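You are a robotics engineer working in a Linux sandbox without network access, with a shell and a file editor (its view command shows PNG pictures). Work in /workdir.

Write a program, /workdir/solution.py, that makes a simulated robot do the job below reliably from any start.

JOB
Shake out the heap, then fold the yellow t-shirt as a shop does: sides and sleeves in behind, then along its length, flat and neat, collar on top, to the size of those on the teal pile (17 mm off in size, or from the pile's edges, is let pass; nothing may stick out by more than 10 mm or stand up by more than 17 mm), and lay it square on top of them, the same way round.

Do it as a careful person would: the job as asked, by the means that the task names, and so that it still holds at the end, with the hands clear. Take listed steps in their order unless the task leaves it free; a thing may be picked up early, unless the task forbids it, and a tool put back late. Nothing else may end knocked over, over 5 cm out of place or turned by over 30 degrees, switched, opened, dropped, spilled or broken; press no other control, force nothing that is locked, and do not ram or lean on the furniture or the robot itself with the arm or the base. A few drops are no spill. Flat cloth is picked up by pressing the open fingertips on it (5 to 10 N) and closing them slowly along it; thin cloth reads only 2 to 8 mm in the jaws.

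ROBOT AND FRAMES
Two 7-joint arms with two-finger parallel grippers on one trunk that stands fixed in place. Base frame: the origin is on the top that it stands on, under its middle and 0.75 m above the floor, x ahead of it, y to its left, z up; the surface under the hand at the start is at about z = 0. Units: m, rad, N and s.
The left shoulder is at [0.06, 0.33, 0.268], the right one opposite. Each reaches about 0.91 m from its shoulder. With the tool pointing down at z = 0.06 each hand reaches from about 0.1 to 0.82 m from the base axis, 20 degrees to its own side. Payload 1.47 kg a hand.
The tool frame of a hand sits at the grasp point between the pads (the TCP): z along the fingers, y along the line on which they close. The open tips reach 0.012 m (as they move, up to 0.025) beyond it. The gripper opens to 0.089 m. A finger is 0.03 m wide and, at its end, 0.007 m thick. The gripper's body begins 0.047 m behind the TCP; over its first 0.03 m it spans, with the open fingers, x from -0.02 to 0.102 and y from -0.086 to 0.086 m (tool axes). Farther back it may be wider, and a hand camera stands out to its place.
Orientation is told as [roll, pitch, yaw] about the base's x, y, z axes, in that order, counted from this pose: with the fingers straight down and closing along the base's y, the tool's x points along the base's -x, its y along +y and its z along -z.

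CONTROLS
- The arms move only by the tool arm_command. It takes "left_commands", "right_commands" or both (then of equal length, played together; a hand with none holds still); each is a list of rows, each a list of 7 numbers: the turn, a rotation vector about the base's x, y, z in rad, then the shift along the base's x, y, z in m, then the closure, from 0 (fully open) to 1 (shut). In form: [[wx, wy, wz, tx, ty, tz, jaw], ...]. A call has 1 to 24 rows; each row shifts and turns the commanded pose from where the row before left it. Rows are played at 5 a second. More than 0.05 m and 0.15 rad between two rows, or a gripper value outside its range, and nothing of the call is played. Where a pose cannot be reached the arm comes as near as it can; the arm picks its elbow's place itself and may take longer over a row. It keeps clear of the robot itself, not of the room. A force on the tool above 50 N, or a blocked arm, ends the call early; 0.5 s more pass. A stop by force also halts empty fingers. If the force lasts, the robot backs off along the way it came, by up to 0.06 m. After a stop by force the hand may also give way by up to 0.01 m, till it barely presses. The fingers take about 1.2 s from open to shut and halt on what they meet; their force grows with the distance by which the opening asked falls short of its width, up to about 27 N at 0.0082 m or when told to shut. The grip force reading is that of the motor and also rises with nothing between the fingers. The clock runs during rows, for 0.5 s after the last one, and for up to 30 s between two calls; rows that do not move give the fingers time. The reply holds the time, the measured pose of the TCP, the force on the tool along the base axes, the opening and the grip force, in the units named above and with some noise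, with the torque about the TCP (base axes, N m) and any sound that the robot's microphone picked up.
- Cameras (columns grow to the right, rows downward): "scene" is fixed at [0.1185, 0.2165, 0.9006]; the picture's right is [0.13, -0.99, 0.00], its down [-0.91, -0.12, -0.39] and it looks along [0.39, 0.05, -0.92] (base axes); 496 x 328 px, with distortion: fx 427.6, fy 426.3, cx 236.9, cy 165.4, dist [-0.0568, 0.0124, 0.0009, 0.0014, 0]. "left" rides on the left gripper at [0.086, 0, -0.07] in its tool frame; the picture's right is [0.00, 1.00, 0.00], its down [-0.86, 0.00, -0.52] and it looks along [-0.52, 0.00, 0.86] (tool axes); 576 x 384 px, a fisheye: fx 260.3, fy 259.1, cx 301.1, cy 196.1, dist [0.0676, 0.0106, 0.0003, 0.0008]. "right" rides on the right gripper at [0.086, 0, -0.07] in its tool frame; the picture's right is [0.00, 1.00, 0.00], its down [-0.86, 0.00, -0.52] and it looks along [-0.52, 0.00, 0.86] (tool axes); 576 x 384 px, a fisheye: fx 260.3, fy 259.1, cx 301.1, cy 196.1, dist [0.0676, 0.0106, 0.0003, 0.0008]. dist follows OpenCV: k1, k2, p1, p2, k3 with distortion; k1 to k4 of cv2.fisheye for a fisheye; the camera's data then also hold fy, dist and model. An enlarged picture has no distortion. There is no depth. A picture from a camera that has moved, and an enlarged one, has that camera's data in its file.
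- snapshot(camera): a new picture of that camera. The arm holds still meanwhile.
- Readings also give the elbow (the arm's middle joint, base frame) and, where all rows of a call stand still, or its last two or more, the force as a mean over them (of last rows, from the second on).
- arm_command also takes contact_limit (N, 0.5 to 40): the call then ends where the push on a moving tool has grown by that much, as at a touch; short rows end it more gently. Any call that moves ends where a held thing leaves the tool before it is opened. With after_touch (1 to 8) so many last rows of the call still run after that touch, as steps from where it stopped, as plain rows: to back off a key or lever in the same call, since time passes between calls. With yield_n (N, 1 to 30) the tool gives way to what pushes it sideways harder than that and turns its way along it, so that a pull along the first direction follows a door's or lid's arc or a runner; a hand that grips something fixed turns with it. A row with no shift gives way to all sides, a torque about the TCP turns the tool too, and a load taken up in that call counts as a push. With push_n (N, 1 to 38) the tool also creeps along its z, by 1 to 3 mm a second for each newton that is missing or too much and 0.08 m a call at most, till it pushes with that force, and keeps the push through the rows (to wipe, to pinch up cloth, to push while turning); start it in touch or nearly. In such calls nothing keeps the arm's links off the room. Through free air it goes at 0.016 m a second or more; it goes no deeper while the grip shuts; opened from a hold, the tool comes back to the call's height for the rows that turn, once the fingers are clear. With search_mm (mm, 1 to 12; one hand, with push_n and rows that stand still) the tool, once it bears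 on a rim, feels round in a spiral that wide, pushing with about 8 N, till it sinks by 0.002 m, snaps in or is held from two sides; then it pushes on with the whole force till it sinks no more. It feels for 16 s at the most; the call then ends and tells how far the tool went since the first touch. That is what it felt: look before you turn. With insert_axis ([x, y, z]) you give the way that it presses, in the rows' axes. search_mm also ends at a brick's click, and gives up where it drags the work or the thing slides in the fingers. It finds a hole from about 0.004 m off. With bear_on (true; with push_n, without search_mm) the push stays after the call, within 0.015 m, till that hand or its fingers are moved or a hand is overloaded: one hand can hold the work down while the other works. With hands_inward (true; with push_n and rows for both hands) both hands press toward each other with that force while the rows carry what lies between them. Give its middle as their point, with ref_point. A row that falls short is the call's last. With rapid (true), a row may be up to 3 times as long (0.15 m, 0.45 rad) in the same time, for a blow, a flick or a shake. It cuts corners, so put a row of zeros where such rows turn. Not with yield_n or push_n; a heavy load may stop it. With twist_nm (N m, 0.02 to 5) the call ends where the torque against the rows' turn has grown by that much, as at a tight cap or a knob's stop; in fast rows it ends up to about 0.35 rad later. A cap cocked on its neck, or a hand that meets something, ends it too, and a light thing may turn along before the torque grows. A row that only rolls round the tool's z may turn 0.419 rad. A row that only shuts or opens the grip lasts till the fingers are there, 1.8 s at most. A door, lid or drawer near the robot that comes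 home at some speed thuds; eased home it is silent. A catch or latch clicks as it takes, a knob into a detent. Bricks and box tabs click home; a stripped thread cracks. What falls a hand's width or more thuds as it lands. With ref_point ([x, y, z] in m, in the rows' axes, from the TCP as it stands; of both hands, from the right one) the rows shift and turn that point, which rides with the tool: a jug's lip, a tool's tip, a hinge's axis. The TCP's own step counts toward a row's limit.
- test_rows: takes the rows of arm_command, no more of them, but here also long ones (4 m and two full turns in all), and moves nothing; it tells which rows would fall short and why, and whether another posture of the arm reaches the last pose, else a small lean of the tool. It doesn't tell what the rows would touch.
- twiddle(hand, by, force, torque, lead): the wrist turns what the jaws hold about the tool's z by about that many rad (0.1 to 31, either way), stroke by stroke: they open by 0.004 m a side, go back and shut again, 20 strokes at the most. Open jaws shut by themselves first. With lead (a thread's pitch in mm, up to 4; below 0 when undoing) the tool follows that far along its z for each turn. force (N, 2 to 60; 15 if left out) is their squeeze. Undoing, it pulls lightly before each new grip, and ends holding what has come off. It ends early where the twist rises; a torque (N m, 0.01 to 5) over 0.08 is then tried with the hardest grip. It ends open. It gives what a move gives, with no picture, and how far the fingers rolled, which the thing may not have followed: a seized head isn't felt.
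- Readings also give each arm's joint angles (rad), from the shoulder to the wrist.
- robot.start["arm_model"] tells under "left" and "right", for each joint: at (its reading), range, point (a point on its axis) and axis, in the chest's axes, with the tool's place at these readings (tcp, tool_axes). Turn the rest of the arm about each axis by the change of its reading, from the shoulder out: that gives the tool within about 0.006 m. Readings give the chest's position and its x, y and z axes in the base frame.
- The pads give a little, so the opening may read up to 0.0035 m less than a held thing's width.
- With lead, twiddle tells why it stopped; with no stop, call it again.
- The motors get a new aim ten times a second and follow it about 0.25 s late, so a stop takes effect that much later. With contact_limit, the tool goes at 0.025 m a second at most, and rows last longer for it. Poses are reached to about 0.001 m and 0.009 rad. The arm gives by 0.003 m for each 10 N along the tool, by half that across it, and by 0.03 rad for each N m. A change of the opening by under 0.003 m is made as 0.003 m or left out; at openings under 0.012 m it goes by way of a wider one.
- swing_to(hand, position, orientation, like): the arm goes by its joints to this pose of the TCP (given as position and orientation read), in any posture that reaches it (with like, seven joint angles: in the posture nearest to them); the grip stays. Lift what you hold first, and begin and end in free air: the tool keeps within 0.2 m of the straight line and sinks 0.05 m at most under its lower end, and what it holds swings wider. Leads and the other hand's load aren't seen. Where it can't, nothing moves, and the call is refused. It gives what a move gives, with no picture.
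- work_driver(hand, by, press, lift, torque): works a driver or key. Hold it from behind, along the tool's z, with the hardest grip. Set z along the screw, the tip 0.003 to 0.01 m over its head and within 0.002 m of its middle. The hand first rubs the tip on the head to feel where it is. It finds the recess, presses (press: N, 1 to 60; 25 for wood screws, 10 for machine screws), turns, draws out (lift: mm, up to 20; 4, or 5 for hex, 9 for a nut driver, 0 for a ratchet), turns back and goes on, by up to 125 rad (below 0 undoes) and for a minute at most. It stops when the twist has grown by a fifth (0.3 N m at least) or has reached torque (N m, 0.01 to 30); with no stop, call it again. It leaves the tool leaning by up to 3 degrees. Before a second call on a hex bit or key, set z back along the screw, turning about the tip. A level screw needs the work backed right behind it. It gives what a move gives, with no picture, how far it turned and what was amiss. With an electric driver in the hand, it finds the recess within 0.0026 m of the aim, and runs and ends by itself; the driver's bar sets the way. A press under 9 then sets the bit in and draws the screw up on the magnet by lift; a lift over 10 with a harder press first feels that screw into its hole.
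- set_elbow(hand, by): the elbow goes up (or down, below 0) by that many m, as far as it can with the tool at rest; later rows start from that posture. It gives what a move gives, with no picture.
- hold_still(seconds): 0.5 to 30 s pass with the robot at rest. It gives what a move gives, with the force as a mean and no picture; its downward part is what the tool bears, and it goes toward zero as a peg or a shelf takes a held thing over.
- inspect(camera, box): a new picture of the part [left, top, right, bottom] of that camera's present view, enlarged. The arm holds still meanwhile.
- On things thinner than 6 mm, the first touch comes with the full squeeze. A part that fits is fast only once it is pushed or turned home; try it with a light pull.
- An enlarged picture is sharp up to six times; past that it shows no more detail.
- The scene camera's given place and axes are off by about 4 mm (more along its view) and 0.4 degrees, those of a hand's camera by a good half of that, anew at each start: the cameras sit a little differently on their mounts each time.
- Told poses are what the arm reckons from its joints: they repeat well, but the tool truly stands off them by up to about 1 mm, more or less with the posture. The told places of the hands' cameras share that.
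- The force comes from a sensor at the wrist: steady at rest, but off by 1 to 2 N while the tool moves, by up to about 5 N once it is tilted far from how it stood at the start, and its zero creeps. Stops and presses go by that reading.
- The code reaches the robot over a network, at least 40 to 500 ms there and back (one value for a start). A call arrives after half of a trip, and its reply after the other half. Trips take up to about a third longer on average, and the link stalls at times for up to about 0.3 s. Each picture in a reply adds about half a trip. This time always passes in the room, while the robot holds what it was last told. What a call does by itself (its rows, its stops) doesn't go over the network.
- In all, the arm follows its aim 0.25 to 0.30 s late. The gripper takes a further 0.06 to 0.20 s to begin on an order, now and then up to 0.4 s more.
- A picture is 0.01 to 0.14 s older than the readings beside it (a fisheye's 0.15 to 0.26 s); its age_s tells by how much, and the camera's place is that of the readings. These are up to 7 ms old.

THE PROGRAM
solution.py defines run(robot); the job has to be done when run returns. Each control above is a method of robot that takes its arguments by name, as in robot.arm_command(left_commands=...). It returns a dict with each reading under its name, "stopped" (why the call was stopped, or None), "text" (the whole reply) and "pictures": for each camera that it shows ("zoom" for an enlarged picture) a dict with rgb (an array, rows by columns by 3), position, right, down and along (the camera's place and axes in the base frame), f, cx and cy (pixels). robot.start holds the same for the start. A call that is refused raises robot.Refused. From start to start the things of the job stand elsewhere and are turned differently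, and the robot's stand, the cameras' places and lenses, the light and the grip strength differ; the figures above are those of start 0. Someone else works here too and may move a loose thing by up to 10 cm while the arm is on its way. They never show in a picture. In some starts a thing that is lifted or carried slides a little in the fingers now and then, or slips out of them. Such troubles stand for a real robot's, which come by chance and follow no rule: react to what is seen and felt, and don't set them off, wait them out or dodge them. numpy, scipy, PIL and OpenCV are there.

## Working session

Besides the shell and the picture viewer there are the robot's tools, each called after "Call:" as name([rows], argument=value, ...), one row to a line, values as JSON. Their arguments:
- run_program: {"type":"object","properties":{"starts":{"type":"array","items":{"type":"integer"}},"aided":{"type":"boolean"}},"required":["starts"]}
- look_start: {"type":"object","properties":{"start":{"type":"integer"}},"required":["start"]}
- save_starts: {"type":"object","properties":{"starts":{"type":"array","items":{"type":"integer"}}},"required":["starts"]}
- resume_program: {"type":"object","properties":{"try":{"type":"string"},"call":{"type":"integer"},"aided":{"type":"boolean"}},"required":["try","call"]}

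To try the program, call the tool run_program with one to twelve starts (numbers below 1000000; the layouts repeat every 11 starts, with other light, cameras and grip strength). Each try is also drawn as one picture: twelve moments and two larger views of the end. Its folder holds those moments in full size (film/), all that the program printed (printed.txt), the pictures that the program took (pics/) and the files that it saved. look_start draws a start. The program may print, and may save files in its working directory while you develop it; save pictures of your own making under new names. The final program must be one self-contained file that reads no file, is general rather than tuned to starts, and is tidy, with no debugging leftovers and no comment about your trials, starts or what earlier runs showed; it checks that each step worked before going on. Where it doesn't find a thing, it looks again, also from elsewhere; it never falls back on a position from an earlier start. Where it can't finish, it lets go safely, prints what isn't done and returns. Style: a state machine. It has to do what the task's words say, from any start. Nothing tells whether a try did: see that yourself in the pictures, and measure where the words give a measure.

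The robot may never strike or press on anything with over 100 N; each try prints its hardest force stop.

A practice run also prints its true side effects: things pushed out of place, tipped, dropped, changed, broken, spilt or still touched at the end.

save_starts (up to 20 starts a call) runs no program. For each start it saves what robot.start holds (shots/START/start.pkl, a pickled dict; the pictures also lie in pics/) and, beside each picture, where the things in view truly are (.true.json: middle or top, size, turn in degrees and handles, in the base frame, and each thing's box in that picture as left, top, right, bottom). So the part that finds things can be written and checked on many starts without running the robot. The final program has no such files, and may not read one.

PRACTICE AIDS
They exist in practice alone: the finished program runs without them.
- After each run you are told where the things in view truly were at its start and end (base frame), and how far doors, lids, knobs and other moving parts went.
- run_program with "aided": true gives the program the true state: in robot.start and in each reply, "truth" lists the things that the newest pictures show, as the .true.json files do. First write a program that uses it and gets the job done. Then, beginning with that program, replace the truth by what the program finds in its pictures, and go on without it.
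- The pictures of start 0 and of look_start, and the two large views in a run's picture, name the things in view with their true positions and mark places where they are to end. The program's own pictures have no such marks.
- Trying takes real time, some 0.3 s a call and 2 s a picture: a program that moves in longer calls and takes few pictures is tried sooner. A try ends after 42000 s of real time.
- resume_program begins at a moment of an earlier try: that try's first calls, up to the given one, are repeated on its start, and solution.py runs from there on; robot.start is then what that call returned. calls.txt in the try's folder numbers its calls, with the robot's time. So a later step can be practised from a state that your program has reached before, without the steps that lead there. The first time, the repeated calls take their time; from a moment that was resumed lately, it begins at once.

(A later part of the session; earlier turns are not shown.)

```bash
cd /workdir/dev; cat parts/2_move.py
```

```text
# ---------------------------------------------------------------- hand poses
# A pose is a vector: the shut fingertips' x, y, z, the yaw, the lean of the fingers from straight
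# down (x and y part, in rad) and the opening. At yaw 0 the jaws close along y.

XY, XYZ, Z, YAW, LEAN, TURNS, GAP = slice(2), slice(3), 2, 3, slice(4, 6), slice(3, 6), 6
DOWN = np.diag([-1.0, 1.0, -1.0])
PARKED = {'left': (0.47, 0.20), 'right': (0.46, -0.42)}
# Balls round the gripper, its camera and the wrist: x, y, z from the fingertips, and the radius.
BALLS = np.array([[0, 0.068, -0.085, 0.02], [0, -0.068, -0.085, 0.02], [0.084, 0, -0.095, 0.022],
                  [0, 0, -0.11, 0.042], [0, 0, -0.17, 0.045], [0, 0, -0.23, 0.045],
                  [0, 0, -0.29, 0.048]])


def pose(xy, z, yaw, lean=(0.0, 0.0), gap=0.0):
    return np.array([xy[0], xy[1], z, yaw, lean[0], lean[1], gap], float)


def alter(base, z=None, yaw=None, lean=None, gap=None, shift=(0, 0, 0)):
    new = base.copy()
    for index, value in ((Z, z), (YAW, yaw), (LEAN, lean), (GAP, gap)):
        if value is not None:
            new[index] = value
    new[XYZ] += shift
    return new


def frames(yaw, leans):
    """The tool's axes, as columns, for one lean or for many."""
    tilt = Rotation.from_rotvec(np.asarray(leans) @ [[0, -1, 0], [1, 0, 0]])
    return (tilt * Rotation.from_rotvec([0, 0, yaw])).as_matrix() @ DOWN


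def frame(at):
    return frames(at[YAW], at[LEAN])


def tool_axes(reply, hand):
    return Rotation.from_euler('xyz', reply[hand + '_orientation']).as_matrix() @ DOWN


def azimuth(hand, xy):
    return angle(xy - SHOULDER[hand][XY])


def camera_pose(xy, z, yaw):
    """The pose that puts the hand's camera there, with its free sight centred straight down."""
    at = pose((0, 0), 0, yaw, -0.26 * heading(yaw), OPEN)
    return alter(at, shift=[*xy, z] - frame(at) @ [0.086, 0, -0.07 - TIP])


def balls(hand, at, leans):
    """The middles and radii of the balls round the hand; the last one is the forearm's end."""
    axes = frames(at[YAW], leans)
    fingers = axes[:, :, 2]
    wrist = at[XYZ] - 0.272 * fingers
    home = SHOULDER[hand] - wrist
    home -= fingers * np.sum(home * fingers, 1)[:, None]
    forearm = wrist + 0.076 * home / (norm(home)[:, None] + 1e-9)
    middles = at[XYZ] + np.einsum('nij,kj->nki', axes, BALLS[:, :3])
    return np.concatenate([middles, forearm[:, None]], 1), np.r_[BALLS[:, 3], 0.05]


def strain(hand, at, leans, other=None):
    """For each lean, by how far the hand intrudes on the room or lies out of the arm's reach."""
    def outside(*parts):
        return np.hypot(*(np.maximum(part, 0) for part in parts))

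    middles, radii = balls(hand, at, leans)
    x, y, z = np.moveaxis(middles, -1, 0)
    pole = np.array([-0.02, 0.0])
    room = [WALL - 0.012 - x, z - 0.008, outside(WALL - 0.24 - x, 0.58 - z) - 0.02,
            norm(middles[..., XY] - pole) - 0.035, outside(np.hypot(x, y) - 0.05, z - 0.09) - 0.01]
    room += [outside(norm(middles[..., XY] - s[XY]), z - 0.28) - 0.08 for s in SHOULDER.values()]
    if other is not None:
        others, sizes = balls(HANDS[hand == 'left'], other, other[None, LEAN])
        room.append((norm(middles[:, :, None] - others[0]) - sizes).min(-1) - 0.015)
    arm, pole = middles[:, -1] - SHOULDER[hand], pole - SHOULDER[hand][XY]
    share = np.clip(arm[:, XY] @ pole / norm(arm[:, XY]) ** 2, 0, 1)
    excess = [(radii - np.min(room, 0)).max(1), norm(arm) - 0.625, 0.2 - norm(arm),
              0.085 - norm(pole - share[:, None] * arm[:, XY])]
    return np.maximum(excess, 0).sum(0)


def cleared(hand, at, axis=None, other=None, stiffness=3.0):
    """The pose, leaned as little as clears the room; a lean across the axis costs more."""
    bearing = azimuth(hand, at[XY] - 0.2 * frame(at)[XY, 2])
    at = alter(at, yaw=np.clip(at[YAW], bearing - 5.8, bearing - 0.45))
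    if strain(hand, at, at[None, LEAN], other)[0] == 0:
        return at
    axis = heading(bearing) if axis is None else axis
    best = np.zeros(2)
    for step, count in ((0.12, 11), (0.025, 5)):
        tries = best + step * (np.argwhere(np.ones((2 * count + 1,) * 2)) - count)
        leans = at[LEAN] + tries @ [axis, left_of(axis)]
        cost = (200 * strain(hand, at, leans, other) + tries ** 2 @ [1, stiffness]
                + 10 * (norm(leans) > 1.5))
        best, lean = tries[cost.argmin()], leans[cost.argmin()]
    return alter(at, lean=lean)


def joints_for(start, hand, tcp, axes, guess):
    """Joint angles near a guess that reach a tool pose, the third joint staying as guessed."""
    model = start['arm_model'][hand]
    angles, free = np.array(guess, float), [0, 1, 3, 4, 5, 6]
    for _ in range(25):
        turn, shift, lines = np.eye(3), np.array(start['chest position']), []
        for change, point, axis in zip(angles - model['at'], model['point'], model['axis']):
            lines.append((turn @ point + shift, turn @ axis))
            step = Rotation.from_rotvec(change * unit(axis)).as_matrix()
            turn, shift = turn @ step, shift + turn @ (point - step @ point)
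        now = turn @ model['tcp'] + shift
        error = np.r_[tcp - now, Rotation.from_matrix(axes @ model['tool_axes'] @ turn.T).as_rotvec()]
        rates = np.array([np.r_[np.cross(axis, now - point), axis] for point, axis in lines])[free]
        angles[free] += np.clip(np.linalg.solve(rates @ rates.T + 1e-4 * np.eye(6), rates @ error),
                                -0.3, 0.3)
    return angles


def both_cleared(poses, axis, stiffness):
    left = cleared('left', poses['left'], axis, None, stiffness)
    right = cleared('right', poses['right'], axis, left, stiffness)
    return {'left': cleared('left', left, axis, right, stiffness), 'right': right}


# ---------------------------------------------------------------- the arms

class Arms:
    """Moves both hands along straight legs between poses, and pinches cloth with them."""
    LEAST_HOLD = 0.001

    def __init__(self, robot):
        self.robot, self.reply = robot, robot.start
        self.at = {}
        for hand, sign in SIDES:
            near = sign * self.reply[hand + '_joint angles'][6] - np.pi
            near += azimuth(hand, np.array(self.reply[hand + '_position'][:2]))
            self.at[hand] = self.measured(hand, pose((0, 0), 0, near, gap=self.gap(hand)))

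    def gap(self, hand):
        return self.reply[hand + '_finger_gap']

    def measured(self, hand, like):
        axes = tool_axes(self.reply, hand)
        tip = self.reply[hand + '_position'] + TIP * axes[:, 2]
        lean = unit(axes[XY, 2]) * np.arccos(np.clip(-axes[2, 2], -1, 1))
        yaw = -angle(frames(0, lean).T @ axes[:, 0])
        return pose(tip, tip[Z], wrap(yaw, like[YAW]), lean, like[GAP])

    def view(self, camera):
        self.reply = self.robot.snapshot(camera=camera)
        return View(self.reply, camera)

    def _track(self, legs, stride, turn):
        """Poses of both hands, one pair a row; a leg may ask for a least number of 'rows'."""
        track = [self.at]
        for leg in legs:
            start = track[-1]
            change = {hand: leg.get(hand, start[hand]) - start[hand] for hand in HANDS}
            rows = max(max((norm(d[XYZ]) + TIP * norm(d[LEAN])) / stride,
                           max(norm(d[TURNS]), abs(d[YAW]) + 0.5 * norm(d[LEAN])) / turn)
                       for d in change.values())
            rows = int(np.ceil(max(rows, leg.get('rows', 1))))
            track += [{hand: start[hand] + change[hand] * row / rows for hand in HANDS}
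                      for row in range(1, rows + 1)]
        return track[1:]

    def _play(self, track, hands, options):
        commands = {}
        for hand in hands:
            poses = [self.at[hand]] + [row[hand] for row in track]
            axes = [frame(at) for at in poses]
            tcp = [at[XYZ] - TIP * r[:, 2] for at, r in zip(poses, axes)]
            commands[hand + '_commands'] = [
                np.r_[Rotation.from_matrix(axes[k] @ axes[k - 1].T).as_rotvec(), tcp[k] - tcp[k - 1],
                      np.clip(1 - poses[k][GAP] / OPEN, 0, 1)].tolist() for k in range(1, len(poses))]
        try:
            self.reply = self.robot.arm_command(**commands, **options)
        except self.robot.Refused as refusal:
            raise Mishap(f'a move was refused: {refusal}') from None

    def move(self, *legs, stride=0.045, contact_limit=None):
        """Follow the legs. With a contact limit, end at a touch and tell whether there was one."""
        rapid = stride > 0.045
        options = {'rapid': True} if rapid else {}
        if contact_limit:
            options['contact_limit'] = contact_limit
        hands = [hand for hand in HANDS if any(hand in leg for leg in legs)]
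        todo = self._track(legs, stride, 0.33 if rapid else 0.135)
        for row in todo:
            for hand in hands:
                at = row[hand]
                if at[Z] > 0.02 and strain(hand, at, at[None, LEAN])[0] > 0.008:
                    row[hand] = cleared(hand, at)
        setbacks = 0
        while todo:
            todo = self._track(todo, *((0.14, 0.42) if rapid else (0.0485, 0.145)))
            part, todo = todo[:24], todo[24:]
            self._play(part, hands, options)
            now = {hand: self.measured(hand, part[-1][hand]) for hand in HANDS}
            misses = [max(norm((row[h] - now[h])[XYZ]) + 0.1 * norm((row[h] - now[h])[TURNS])
                          for h in hands) for row in part]
            stopped = self.reply['stopped']
            if not stopped and misses[-1] < 0.014:
                self.at = part[-1]
                continue
            self.at = {**self.at, **{hand: now[hand] for hand in hands}}
            if stopped and contact_limit and 'left the tool' not in stopped:
                return True
            setbacks += 1
            if stopped or setbacks > 3:
                raise Mishap(stopped or 'an arm cannot reach its way')
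            todo = part[min(int(np.argmin(misses)) + 1, len(part) - 1):] + todo
        return False

    def travel(self, poses, stride=0.09):
        """Go through free air, rising clear of the cloth first."""
        risen = {hand: alter(at, z=max(at[Z], 0.11)) for hand, at in self.at.items()}
        self.move(risen, poses, stride=stride)

    def unwind(self, hand, swivel):
        """Set the elbow anew with the tool in place; the joints wind up as the hand goes round."""
        at, sign = self.at[hand], dict(SIDES)[hand]
        bearing, axes = azimuth(hand, at[XY]), frame(at)
        tcp = at[XYZ] - TIP * axes[:, 2]
        guess = [-sign * bearing - swivel, -0.3, swivel, 2.3, 0, 1.1, sign * (at[YAW] - bearing + np.pi)]
        like = joints_for(self.robot.start, hand, tcp, axes, guess)
        if np.abs(self.reply[hand + '_joint angles'] - like).max() < 0.15:
            return
        try:
            self.reply = self.robot.swing_to(
                hand=hand, position=tcp.tolist(), like=like.tolist(),
                orientation=Rotation.from_matrix(axes @ DOWN).as_euler('xyz').tolist())
        except self.robot.Refused:
            return
        self.at = {**self.at, hand: self.measured(hand, at)}

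    def park(self, swivels):
        self.travel({hand: cleared(hand, pose(PARKED[hand], 0.18, at[YAW], gap=OPEN))
                     for hand, at in self.at.items()})
        for hand, swivel in zip(HANDS, swivels):
            self.unwind(hand, swivel)

    def pinch(self, grips):
        """Set the open fingertips on the cloth and shut them along it."""
        def closing(at, row, share):
            # The fingers swing forward as they shut, so the hand rises to keep the press even.
            spread = at[GAP] * min(1.0, share + 0.2) / 2 - 0.009
            rise = 0.008 * norm(at[LEAN]) - 0.055 + np.sqrt(0.055 ** 2 - spread ** 2)
            return alter(at, yaw=at[YAW] + 0.01 * (row % 2), gap=share * at[GAP], shift=(0, 0, rise))

        shares = (1, 1, 0.8, 0.6, 0.4, 0.2, 0, 0, 0)
        legs = [{hand: closing(at, row, share) for hand, at in grips.items()}
                for row, share in enumerate(shares)]
        self.move({hand: alter(at, shift=(0, 0, 0.025)) for hand, at in grips.items()},
                  {**legs[0], 'rows': 2}, *legs[1:])
        if any(self.gap(hand) < self.LEAST_HOLD for hand in grips):
            raise Mishap('a pinch has missed the cloth')

    def release(self):
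        """Open a little and draw the fingers back along themselves."""
        opened = {hand: alter(at, gap=max(at[GAP], 0.025)) for hand, at in self.at.items()}
        legs = [{hand: alter(at, yaw=at[YAW] + 0.01 * (row % 2)) for hand, at in opened.items()}
                for row in range(1, 5)]
        back = {hand: alter(at, shift=[0, 0, 0.01] - 0.05 * frame(at)[:, 2])
                for hand, at in opened.items()}
        self.move(*legs, {**back, 'rows': 3})


class Hold:
    """Cloth that both hands have pinched, carried by the line between them."""

    def __init__(self, arms, grips, depth=0.0, stiffness=3.0):
        self.arms, self.grips, self.depth, self.stiffness = arms, grips, depth, stiffness
        across = grips['left'][XY] - grips['right'][XY]
        self.half = norm(across) / 2
        self.start = Axes(grips['right'][XY] + across / 2, -left_of(unit(across)))

    def at(self, axes, along, z, lean=0.0, slant=0.0):
        """A leg to the line lying across the axes, with the fingers leaning along them."""
        turn = wrap(angle(axes.up) - angle(self.start.up))
        poses = {hand: pose(axes.point(along, sign * self.half), z + sign * slant,
                            self.grips[hand][YAW] + turn, lean * axes.up) for hand, sign in SIDES}
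        poses = both_cleared(poses, axes.up, self.stiffness)
        return {hand: alter(at, shift=self.depth * frame(at)[:, 2]) for hand, at in poses.items()}

    def lifted(self, by=0.04):
        return {hand: alter(at, gap=0, shift=(0, 0, by)) for hand, at in self.grips.items()}

    def carry(self, *legs, stride=0.045):
        self.arms.move(*legs, stride=stride)
        if any(self.arms.gap(hand) < Arms.LEAST_HOLD / 2 for hand in HANDS):
            raise Mishap('the cloth has slipped out of a hand')

    def tauten(self, most, ease):
        """Part the hands until the cloth pulls, and ease it again."""
        at = self.arms.at
        across = np.r_[unit(at['left'][XY] - at['right'][XY]), 0]
        self.arms.move({hand: alter(at[hand], shift=sign * most * across) for hand, sign in SIDES},
                       contact_limit=3.0)
        self.half += sum(sign * (self.arms.at[hand] - at[hand])[XYZ] @ across
                         for hand, sign in SIDES) / 2 - ease
```

```bash
cd /workdir/dev; cat parts/3_job.py parts/4_run.py
```

```text
# ---------------------------------------------------------------- the steps

PRESS_Z = 0.0005   # fingertips at this height press on flat cloth with 5 to 10 N
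# Where the shirt lies after each step: the line that the hands let go of.
SHAKEN = Axes(np.array([0.62, -0.27]), heading(0.0))
SPREAD = Axes(np.array([0.245, -0.29]), heading(0.2))
STRIP = Axes(np.array([0.385, -0.11]), heading(-0.52))
PACKET = Axes(np.array([0.40, -0.22]), heading(0.4))
T = dict(a_top=0.090, a_hem=0.085, w_top=0.185, w_hem=0.165, over=0.005, gap3=0.045, ease3=0.006,
         panel=0.229, gap4=0.064, taut4=0.002, mode4=0, gap5=0.06, in5=0.035, edge=0.016)


def crosswise(axes, half, z, gap):
    """Grips on both sides of the axes' origin whose jaws close along the axes."""
    yaw = wrap(angle(axes.up)) - 1.5 * np.pi
    grips = {hand: pose(axes.point(0, sign * half), z, yaw, gap=gap) for hand, sign in SIDES}
    return both_cleared(grips, left_of(axes.up), 100)


def tip_grips(left, right):
    """Grips just inside two opposite tips of a heap."""
    across = unit(left - right)
    left, right = left - 0.012 * across, right + 0.012 * across
    jaws = heading(angle(across) + 0.25)
    lean = 0.4 * left_of(jaws) * np.sign(left_of(jaws) @ (right - SHOULDER['right'][XY]))
    return {'left': cleared('left', pose(left, PRESS_Z, angle(across) - np.pi, gap=0.042),
                            across, None, 100),
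            'right': cleared('right', pose(right, PRESS_Z, angle(jaws) - 1.5 * np.pi, lean, 0.05),
                             left_of(jaws), None, 100)}


def shake_out(hold):
    """Stretch the heap between the hands, shake it and lay it down moving away from the robot."""
    start = hold.start
    halfway = Axes((start.origin + [0.38, 0.0]) / 2, heading(angle(start.up) / 2))
    aloft = Axes(np.array([0.37, np.clip(start.origin[1], -0.2, 0.03)]), SHAKEN.up)
    hold.half = max(hold.half - 0.02, 0.09)
    hold.carry(hold.at(start, 0, 0.1, 0.1), hold.at(halfway, 0, 0.26, 0.2),
               {**hold.at(aloft, 0, 0.39, 0.3), 'rows': 3})
    hold.tauten(0.29 - hold.half, 0.008)
    hold.carry(hold.at(aloft, 0, 0.39, 0.3), hold.at(SHAKEN, -0.29, 0.41, 0.2))
    hold.carry(*(hold.at(SHAKEN, -0.29 + sway, 0.41, 0.2) for sway in (0.03, -0.03, 0.03, -0.03)),
               stride=0.07)
    hold.carry(*(hold.at(SHAKEN, *leg) for leg in (
        (-0.32, 0.34, 0.1), (-0.27, 0.29, 0.15), (-0.12, 0.12, 0.2), (-0.01, 0.025, 0.25),
        (0.0, 0.012, 0.3))))


def lay_flat(hold):
    """Hang the shirt by its hem and lay it down, collar first, moving towards the robot."""
    hold.carry(hold.lifted(), hold.at(SPREAD, 0.22, 0.25, 0.6), hold.at(SPREAD, 0.33, 0.42, 1.15),
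               hold.at(SPREAD, 0.39, 0.445, 1.35), {**hold.at(SPREAD, 0.4, 0.445, 1.35), 'rows': 3})
    hold.carry(*(hold.at(SPREAD, *leg) for leg in (
        (0.385, 0.41, 1.3), (0.33, 0.35, 1.1), (0.2, 0.215, 0.7), (0.06, 0.07, 0.4),
        (0.015, 0.022, 0.3), (0.0, 0.009, 0.3))))


def fold_sides(hold, top_width, hem_width):
    """Hang the shirt by one fold line; lay the far side down, then the front back over it."""
    reach = (top_width + hem_width) / 2 + 0.005
    slant, turn = (top_width - hem_width) / 2, reach - T['over']
    hold.carry(hold.lifted(), hold.at(STRIP, 0.02, 0.2, 0.2), hold.at(STRIP, 0, 0.37, 0.4),
               {**hold.at(STRIP, 0, 0.38, 0.4), 'rows': 2})
    hold.tauten(0.025, T['ease3'])
    legs = [hold.at(STRIP, 2 * reach - z, z, 0.3) for z in (0.355, 0.27)]
    legs.append(hold.at(STRIP, 2 * reach - turn, turn, 0.3, slant))
    for hand, sign in SIDES:
        for leg, share in zip(legs, (2, 2, 1)):
            leg[hand][XY] += sign * share * slant * STRIP.up
    hold.carry(*legs, hold.at(STRIP, 0.15, turn - 0.02, 0.35, slant), hold.at(STRIP, 0.08, 0.1, 0.5),
               hold.at(STRIP, 0.02, 0.045, 0.6), hold.at(STRIP, 0, 0.012 + 0.82 * hold.depth, 0.6))


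def fold_length(hold):
    """Hang the strip by its middle and lay it down, fold last, moving towards the robot."""
    start = hold.start
    hold.half += T['taut4']
    if T['mode4'] == 0:
        hold.carry(hold.at(start, 0, 0.04), hold.at(start, 0.08, 0.13, 0.2),
                   hold.at(start, 0.14, 0.235, 0.6), {**hold.at(PACKET, 0.23, 0.25, 0.8), 'rows': 3})
        hold.carry(hold.at(PACKET, 0.215, 0.22, 0.7), hold.at(PACKET, 0.12, 0.13, 0.5),
                   hold.at(PACKET, 0.04, 0.055, 0.5), hold.at(PACKET, 0, 0.014 + 0.9 * hold.depth, 0.5))
    else:
        hold.carry(hold.at(start, 0, 0.04), hold.at(start, 0.08, 0.11, 0.2), hold.at(start, 0.16, 0.17, 0.3))
        hold.carry(hold.at(start, 0.06, 0.17, 0.3), hold.at(start, -0.03, 0.14, 0.4),
                   hold.at(start, -0.09, 0.06, 0.5), hold.at(start, -0.12, 0.014 + 0.9 * hold.depth, 0.5))


def place(hold, goal, top):
    """Hang the packet by its collar end and lay it, fold first, on a surface at this height."""
    start = hold.start
    hold.carry(hold.at(start, 0, 0.05), hold.at(start, -0.08, 0.14, 0.2),
               hold.at(start, -0.16, 0.23, 0.3), {**hold.at(goal, -0.2, top + 0.228), 'rows': 3})
    hold.carry(hold.at(goal, -0.19, top + 0.203), hold.at(goal, -0.1, top + 0.118, -0.1),
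               hold.at(goal, -0.03, top + 0.048, -0.3),
               hold.at(goal, 0, top + 0.016 + 0.9 * hold.depth, -0.45))


# ---------------------------------------------------------------- the state machine

@dataclass
class Sight:
    """The shirt as last seen."""
    views: list
    shirt: Patch
    chest: np.ndarray


class Job:
    def __init__(self, robot):
        self.arms = Arms(robot)
        self.sight = None
        self.pile = None
        self.pile_top = 0.0
        self.doubted = None
        self.swivels = (0, 0)

    # ------------------------------------------------------------ looking

    def take_views(self, hand, spots, z, yaw):
        self.arms.park(self.swivels)
        views = []
        for spot in spots:
            self.arms.travel({hand: cleared(hand, camera_pose(spot, z, yaw))})
            views.append(self.arms.view(hand))
        return views

    def views_wide(self, y):
        return self.take_views('right', [(0.37, y + k) for k in (0.15, 0, -0.15)], 0.43, -1.5 * np.pi)

    def views_close(self, axes, span, base=0.0):
        spots = [axes.point(k * span) for k in (-1, 0, 1)]
        return self.take_views('left', spots, base + 0.305, angle(axes.up) - 1.5 * np.pi)

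    def behold(self, views, z):
        shirt = find_patch(views, Grid(*TABLE), z, yellowness)
        self.sight = shirt and Sight(views, shirt, find_print(views, shirt, z))
        return self.sight

    def measure_pile(self, near):
        views = self.views_close(near, 0.06, 0.04)
        grid = Grid.around(near.origin, 0.22, 0.0015)
        patch = find_patch(views, grid, 0.03, tealness, 0.02)
        inner = Grid.around(patch.centre, 0.06, 0.0015)
        self.pile_top = float(np.median(heights(views, inner, 0.0, 0.12)))
        self.pile = fit_pile(find_patch(views, grid, self.pile_top - 0.01, tealness, 0.02))

    # ------------------------------------------------------------ taking hold

    def has_moved(self, grips):
        """Whether the cloth round the hovering hands differs from the last sight of it."""
        shirt = self.sight.shirt
        if self.doubted is not None and norm(shirt.centre - self.doubted) < 0.005:
            return False
        outer, inner = cv2.dilate(shirt.mask, disc(7)) > 0, cv2.erode(shirt.mask, disc(7)) > 0
        for hand, at in grips.items():
            score, seen = fuse([self.arms.view(hand)], shirt.grid, at[Z] + 0.004, yellowness)
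            wrong = shirt.grid.points(seen & np.where(score > 0, ~outer, inner))
            if np.sum(norm(wrong - at[XY]) < 0.045) * shirt.grid.cell ** 2 > 0.0004:
                self.doubted = shirt.centre
                return True
        return False

    def take(self, grips, **hold):
        self.arms.travel({hand: alter(at, shift=(0, 0, 0.11)) for hand, at in grips.items()}, 0.08)
        if self.has_moved(grips):
            raise Mishap('the shirt has been moved')
        self.sight = None
        self.arms.pinch(grips)
        return Hold(self.arms, grips, **hold)

    def do_shake(self, left, right):
        shake_out(self.take(tip_grips(left, right)))
        self.arms.release()

    def do_flat(self, left, right):
        up = -left_of(unit(left - right))
        hem = Axes((left + right) / 2 + 0.013 * up, up)
        lay_flat(self.take(crosswise(hem, norm(left - right) / 2 - 0.018, PRESS_Z, 0.042)))
        self.arms.release()

    def do_sides(self, shoulder, hem):
        line = unit(shoulder - hem)
        grips = {'left': pose(shoulder - 0.017 * line, PRESS_Z, angle(line) - 2 * np.pi, gap=T['gap3']),
                 'right': pose(hem + 0.014 * line, PRESS_Z, angle(line) - np.pi, gap=T['gap3'])}
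        hold = self.take(both_cleared(grips, line, 100), depth=T['gap3'] / 2 - 0.004)
        fold_sides(hold, T['w_top'], T['w_hem'])
        self.arms.release()

    def do_length(self, fold, width):
        grips = crosswise(fold, width / 2 - T['edge'], PRESS_Z + 0.003, T['gap4'])
        fold_length(self.take(grips, depth=T['gap4'] / 2 - 0.004, stiffness=1.5))
        self.arms.release()

    def do_place(self, line, width, goal):
        grips = crosswise(line, width / 2 - 0.018, PRESS_Z + 0.004, T['gap5'])
        place(self.take(grips, depth=T['gap5'] / 2 - 0.004, stiffness=1.5), goal, self.pile_top)
        self.arms.release()
```

```bash
cd /workdir/dev; cat mk.sh hooks.py; head -c 1500 ids.py; echo; cat dry.py; cat mock.py
```

```text
#!/bin/sh
# mk.sh tail... : parts + hooks + ids + tails -> solution.py
cd /workdir; cat dev/parts/*.py dev/hooks.py dev/ids.py "$@" > solution.py; python3 -m py_compile solution.py; date
# ---- dev hooks
import time,re
T0=time.time(); LOG=open('log.txt','a',buffering=1)
def log(*x): print(*x,file=LOG)
class Spy:
    def __init__(s,r): s.r=r; s.start=r.start; s.Refused=r.Refused; s.n=0; s.truth=None; s.tag=''
    def __getattr__(s,k):
        def f(**kw):
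            L=getattr(s.r,k)(**kw); s.n+=1
            for t in L.get('truth',[]) or []:
                if t['name'].startswith('yellow'): s.truth=t
            if k in('snapshot','inspect'): log('[%4.0fs t=%.1f #%d] %s'%(time.time()-T0,L['time'],s.n,s.tag),k,kw['camera'],L[kw['camera']+'_finger_gap'] if kw['camera'] in HANDS else '')
            else:
                log('[%4.0fs t=%.1f #%d] %s'%(time.time()-T0,L['time'],s.n,s.tag),k,max([len(v) for v in kw.values() if isinstance(v,list)] or [0]),*['%s %s f%s g%.4f'%(h[0],np.round(L[h+'_position'],3).tolist(),L[h+'_force'],L[h+'_finger_gap']) for h in HANDS],'q',np.round(L['left_joint angles'],2).tolist(),np.round(L['right_joint angles'],2).tolist())
                x=[l for l in L['text'].split('\n') if not re.match(r'(time|left_|right_|chest|truth)',l)]
                if any(w in ' '.join(x) for w in('short','stopp','reach','thud')): log('   TEXT',' '.join(x)[:420])
            return L
        return f
def tr(spy,tag):
    t=spy.truth
    if t: log('  TRUTH',tag,t['own_corners'],'neck',t['neck'],'top',t['top_z'],'open',t['lies_open'])
IDS={0: [0.3505, 0.4932, 0.2934], 1: [0.4157, 0.487, 0.2769], 2: [0.3742, 0.4045, 0.3288], 3: [0.3468, 0.4429, 0.3423], 4: [0.3546, 0.46, 0.3719], 5: [0.379, 0.5167, 0.3238], 6: [0.3435, 0.4812, 0.3349], 7: [0.3231, 0.4735, 0.372], 8: [0.3927, 0.4073, 0.2711], 9: [0.371, 0.5222, 0.3367], 10: [0.4078, 0.5288, 0.2646], 11: [0.3218, 0.4257, 0.3655], 12: [0.3915, 0.4903, 0.3441], 13: [0.3228, 0.4577, 0.3729], 14: [0.3728, 0.5211, 0.3126], 15: [0.4087, 0.4792, 0.3276], 16: [0.4251, 0.4799, 0.2853], 17: [0.369, 0.5242, 0.3524], 18: [0.4001, 0.4121, 0.3365], 19: [0.4077, 0.4214, 0.3036]}
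def which(robot): return min(IDS,key=lambda i:np.linalg.norm(np.array(IDS[i])-robot.start["left_position"]))

def run(robot):
    spy=Spy(robot); j=Job(spy); a=j.arms; Arms.LEAST_HOLD=-1; Job.has_moved=lambda s,g:False; j.pile_top=0.042
    Arms.view=lambda s,c:None
    Hold.tauten=lambda h,most,ease: setattr(h,'half',0.243 if most>0.1 else h.half)
    P=[t for t in robot.start['truth'] if t['name'].startswith('folded')][0]; pile=Axes(np.array(P['centre'][:2]),heading(np.radians(P['yaw']+90)))
    t=[t for t in robot.start['truth'] if t['name'].startswith('yellow')][0]; c2,c3=[np.array(c[:2]) for c in t['own_corners'][2:]]; u=unit(c3-c2)
    i=which(robot); T['mode4']=i%2; A=np.array
    def shake():
        G=tip_grips(c3+0.027*u,c2-0.014*u); G={h:alter(g,z=0.13) for h,g in G.items()}; a.travel(G); h=Hold(a,G); at=h.at; h.at=lambda x,s,z,*k:at(x,s,max(z,0.17) if x is h.start else z,*k); shake_out(h); a.release()
    a.move({h:alter(at,z=0.24,shift=(-0.02,0,0)) for h,at in a.at.items()})
    S=Axes(STRIP.point(0.093),left_of(STRIP.up)); K=Axes(PACKET.point(0.115),PACKET.up) if T['mode4']==0 else Axes(S.point(-0.01),S.up)
    for tag,f in [('heap',lambda:j.views_close(Axes(A(t['centre'][:2]),heading(0)),0.07)),('shake',shake),('wide',lambda:j.views_wide(-0.28)),('flat',lambda:j.do_flat(A([0.36,-0.14]),A([0.37,-0.45]))),
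        ('wide',lambda:j.views_wide(-0.26)),('sides',lambda:j.do_sides(SPREAD.point(0.40,0.09),SPREAD.point(-0.01,0.085))),('strip',lambda:j.views_close(S,0.13)),('length',lambda:j.do_length(Axes(S.point(-0.01),S.up),0.18)),
        ('pile',lambda:j.views_close(pile,0.06,0.04)),('packet',lambda:j.views_close(K,0.06)),('place',lambda:j.do_place(Axes(K.point(0.08),K.up),0.19,Axes(pile.point(0.08),pile.up))),('end',lambda:j.views_close(pile,0.06,0.04))]:
        spy.tag=tag
        if type(robot).__name__ in('Mock','M'): robot.tag=tag
        try: f()
        except Exception as m: print('MISHAP',tag,spy.n,repr(m)[:80]); return
    print('t',a.reply['time'])
"""kinematic stand-in for the robot: checks row limits, reach, joint limits, shelf, wall, table, arm-arm distance"""
import sys,pickle,json,numpy as np
sys.path.insert(0,'/workdir/dev')
from kin import Kin
from scipy.spatial.transform import Rotation as Rot
R0=np.diag([-1.,1.,-1.])
def segd(a,b,c,d):
    t=np.linspace(0,1,9)[:,None]; P=a+(b-a)*t; Q=c+(d-c)*t
    return np.linalg.norm(P[:,None]-Q[None],axis=2).min()
class Refused(Exception): pass
class Mock:
    Refused=Refused
    def __init__(s,n,verbose=True):
        d=pickle.load(open(f'/workdir/shots/{n}/start.pkl','rb')); s.start=d; s.n=n; s.verbose=verbose
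        s.things=sum([json.load(open(f'/workdir/shots/{n}/pics/000_{c}.true.json'))['things'] for c in('left','right','scene')],[]); d['truth']=s.things
        s.K={h:Kin(d['arm_model'][h],np.array([0,0,0.268])) for h in('left','right')}
        s.q={h:s.K[h].q0.copy() for h in s.K}; s.cmd={h:list(s.K[h].fk(s.q[h])[:2]) for h in s.K}; s.gap={h:0.0888 for h in s.K}
        s.t=0; s.calls=0; s.shelf=0.45 if n%11==6 else 0.50; s.wall=s.shelf+0.24; s.warn=[]
    def caps(s,h):
        p,R,P,A=s.K[h].fk(s.q[h]); x,y,z=R.T; T=p-0.247*z; g=s.gap[h]/2
        return {'upper':(P[1],P[3],0.055),'fore':(P[3],P[4],0.05),'wrist':(P[4],T,0.045),'axis':(T,p-0.08*z,0.045),'palm':(p-0.065*z-0.06*y,p-0.065*z+0.06*y,0.025),
          'cam':(p-0.075*z+0.03*x,p-0.075*z+0.086*x,0.02),'f1':(p+0.01*z+(g+.004)*y,p-0.05*z+(g+.015)*y,0.011),'f2':(p+0.01*z-(g+.004)*y,p-0.05*z-(g+.015)*y,0.011),'base':(P[1],P[1]*[1,1,0]+[0,0,0.07],0.06)}
    def check(s,note):
        C={h:s.caps(h) for h in s.K}
        for h in C:
            for k,(a,b,r) in C[h].items():
                P=a+(b-a)*np.linspace(0,1,7)[:,None]
                d=np.hypot(np.maximum(s.shelf-P[:,0],0),np.maximum(np.maximum(0.575-P[:,2],P[:,2]-0.66),0)).min()-r
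                note(h+' '+k+' shelf',d,0.008); note(h+' '+k+' wall',s.wall-P[:,0].max()-r,0.004)
                if k[0]!='f' and k!='base' or k=='fore': note(h+' '+k+' table',P[:,2].min()-r,0.012)
                if k not in('base','upper'): note(h+' '+k+' pole',min(segd(a,b,np.array([-0.02,0,z]),np.array([-0.02,0,z+.2])) for z in(0,.2,.4))-r-0.015,0.005)
                if k in('axis','palm','cam','f1','f2','wrist'): note(h+' '+k+' ownbase',segd(a,b,*C[h]['base'][:2])-r-0.06,0.005)
        for k,(a,b,r) in C['left'].items():
            for k2,(c,d,r2) in C['right'].items():
                if np.linalg.norm(a+b-c-d)/2<0.5: note('arms '+k+'/'+k2,segd(a,b,c,d)-r-r2,0.005)
    def reply(s,pics=None):
        r={'stopped':None,'text':'','time':s.t,'pictures':pics or {},'truth':s.things}
        for h in s.K:
            p,R,P,A=s.K[h].fk(s.q[h])
            r.update({h+'_position':p.tolist(),h+'_orientation':Rot.from_matrix(R@R0.T).as_euler('xyz').tolist(),h+'_force':[0,0,0],h+'_finger_gap':max(s.gap[h],0.006),h+'_joint angles':s.q[h].tolist(),h+'_elbow':P[3].tolist(),h+'_grasp_force':0})
        return r
    def row_done(s): pass
    def solve(s,h):
        K=s.K[h]; q=s.q[h].copy(); p0,R0_,_,_=K.fk(q); p1,R1=s.cmd[h]; rv=Rot.from_matrix(R1@R0_.T).as_rotvec()
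        for j in (0.25,0.5,0.75,1,1,1,1,1,1,1,1):
            p=p0+(p1-p0)*j; R=Rot.from_rotvec(rv*j).as_matrix()@R0_
            pp,RR,P,A=K.fk(q); e=np.r_[p-pp,0.3*Rot.from_matrix(R@RR.T).as_rotvec()]
            if j==1 and np.linalg.norm(e)<3e-4: break
            J=np.vstack([np.cross(A,pp-P).T,0.3*A.T]); q+=J.T@np.linalg.solve(J@J.T+0.02**2*np.eye(6),e)
        s.jump=np.abs(q-s.q[h]).max()
        return q,np.linalg.norm(e)
    def swing_to(s,hand,position,orientation,like):
        s.calls+=1; s.t+=2; s.cmd[hand]=[np.array(position),Rot.from_euler('xyz',orientation).as_matrix()@R0]
        q,e=s.K[hand].ik(*s.cmd[hand],like); assert e<0.002,('swing',hand,e); s.swing=max(getattr(s,'swing',0),np.abs(q-s.q[hand]).max()); s.q[hand]=q; return s.reply()
    def arm_command(s,left_commands=None,right_commands=None,rapid=False,**k):
        s.calls+=1; C={h:c for h,c in(('left',left_commands),('right',right_commands)) if c is not None}; n=len(list(C.values())[0]); m=3 if rapid else 1
        assert 1<=n<=24; W={}
        def note(k,v,lim):
            if v<lim and v<W.get(k,9): W[k]=v
        for i in range(n):
            still=True; dj=0
            for h,c in C.items():
                r=np.array(c[i]); assert np.linalg.norm(r[:3])<=0.15*m and np.linalg.norm(r[3:6])<=0.05*m and 0<=r[6]<=1,(h,r)
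                s.cmd[h]=[s.cmd[h][0]+r[3:6],Rot.from_rotvec(r[:3]).as_matrix()@s.cmd[h][1]]
                g=0.089*(1-r[6]); dj=max(dj,abs(g-s.gap[h])); s.gap[h]=g; still&=np.abs(r[:6]).max()<1e-9
                q,e=s.solve(h); s.q[h]=q; note(h+' unreachable',-e,-0.002)
                mg=np.minimum(q-s.K[h].lim[:,0],s.K[h].lim[:,1]-q); mg[3]+=0.12; note(h+' j%d'%(mg.argmin()+1),mg.min(),0.25); note(h+' jump',0.9*m**0.5-s.jump,0)
            if still and dj>1e-4: note('jaw-only row',0,1)
            s.check(note); s.t+=0.2; s.row_done()
        s.t+=0.7
        if W:
            s.warn.append((s.calls,W))
            if s.verbose: print('MOCK',s.calls,getattr(s,'tag',''),*['%s %.3f;'%(k,v) for k,v in sorted(W.items(),key=lambda x:x[1])[:2]])
        return s.reply()
    def snapshot(s,camera): s.calls+=1; s.t+=0.2; return s.reply({camera:s.start['pictures'][camera]})
    def inspect(s,camera,box): s.calls+=1; s.t+=0.2; return s.reply({'zoom':s.start['pictures'][camera]})
    def hold_still(s,seconds): s.calls+=1; s.t+=seconds; return s.reply()
if __name__=='__main__':
    import io,contextlib
    for n in map(int,sys.argv[1:]):
        g={'__name__':'__main__'}; exec(open('/workdir/solution.py').read(),g); m=Mock(n); b=io.StringIO()
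        try:
            with contextlib.redirect_stdout(b): g['run'](m)
        finally: print('start',n,'t=%.0f'%m.t,'calls',m.calls,'swing %.1f'%getattr(m,'swing',0),end=' '); print(*[l[5:]+' |' for l in b.getvalue().split('\n') if 'MOCK' in l or 'MISHAP' in l][:7])
```

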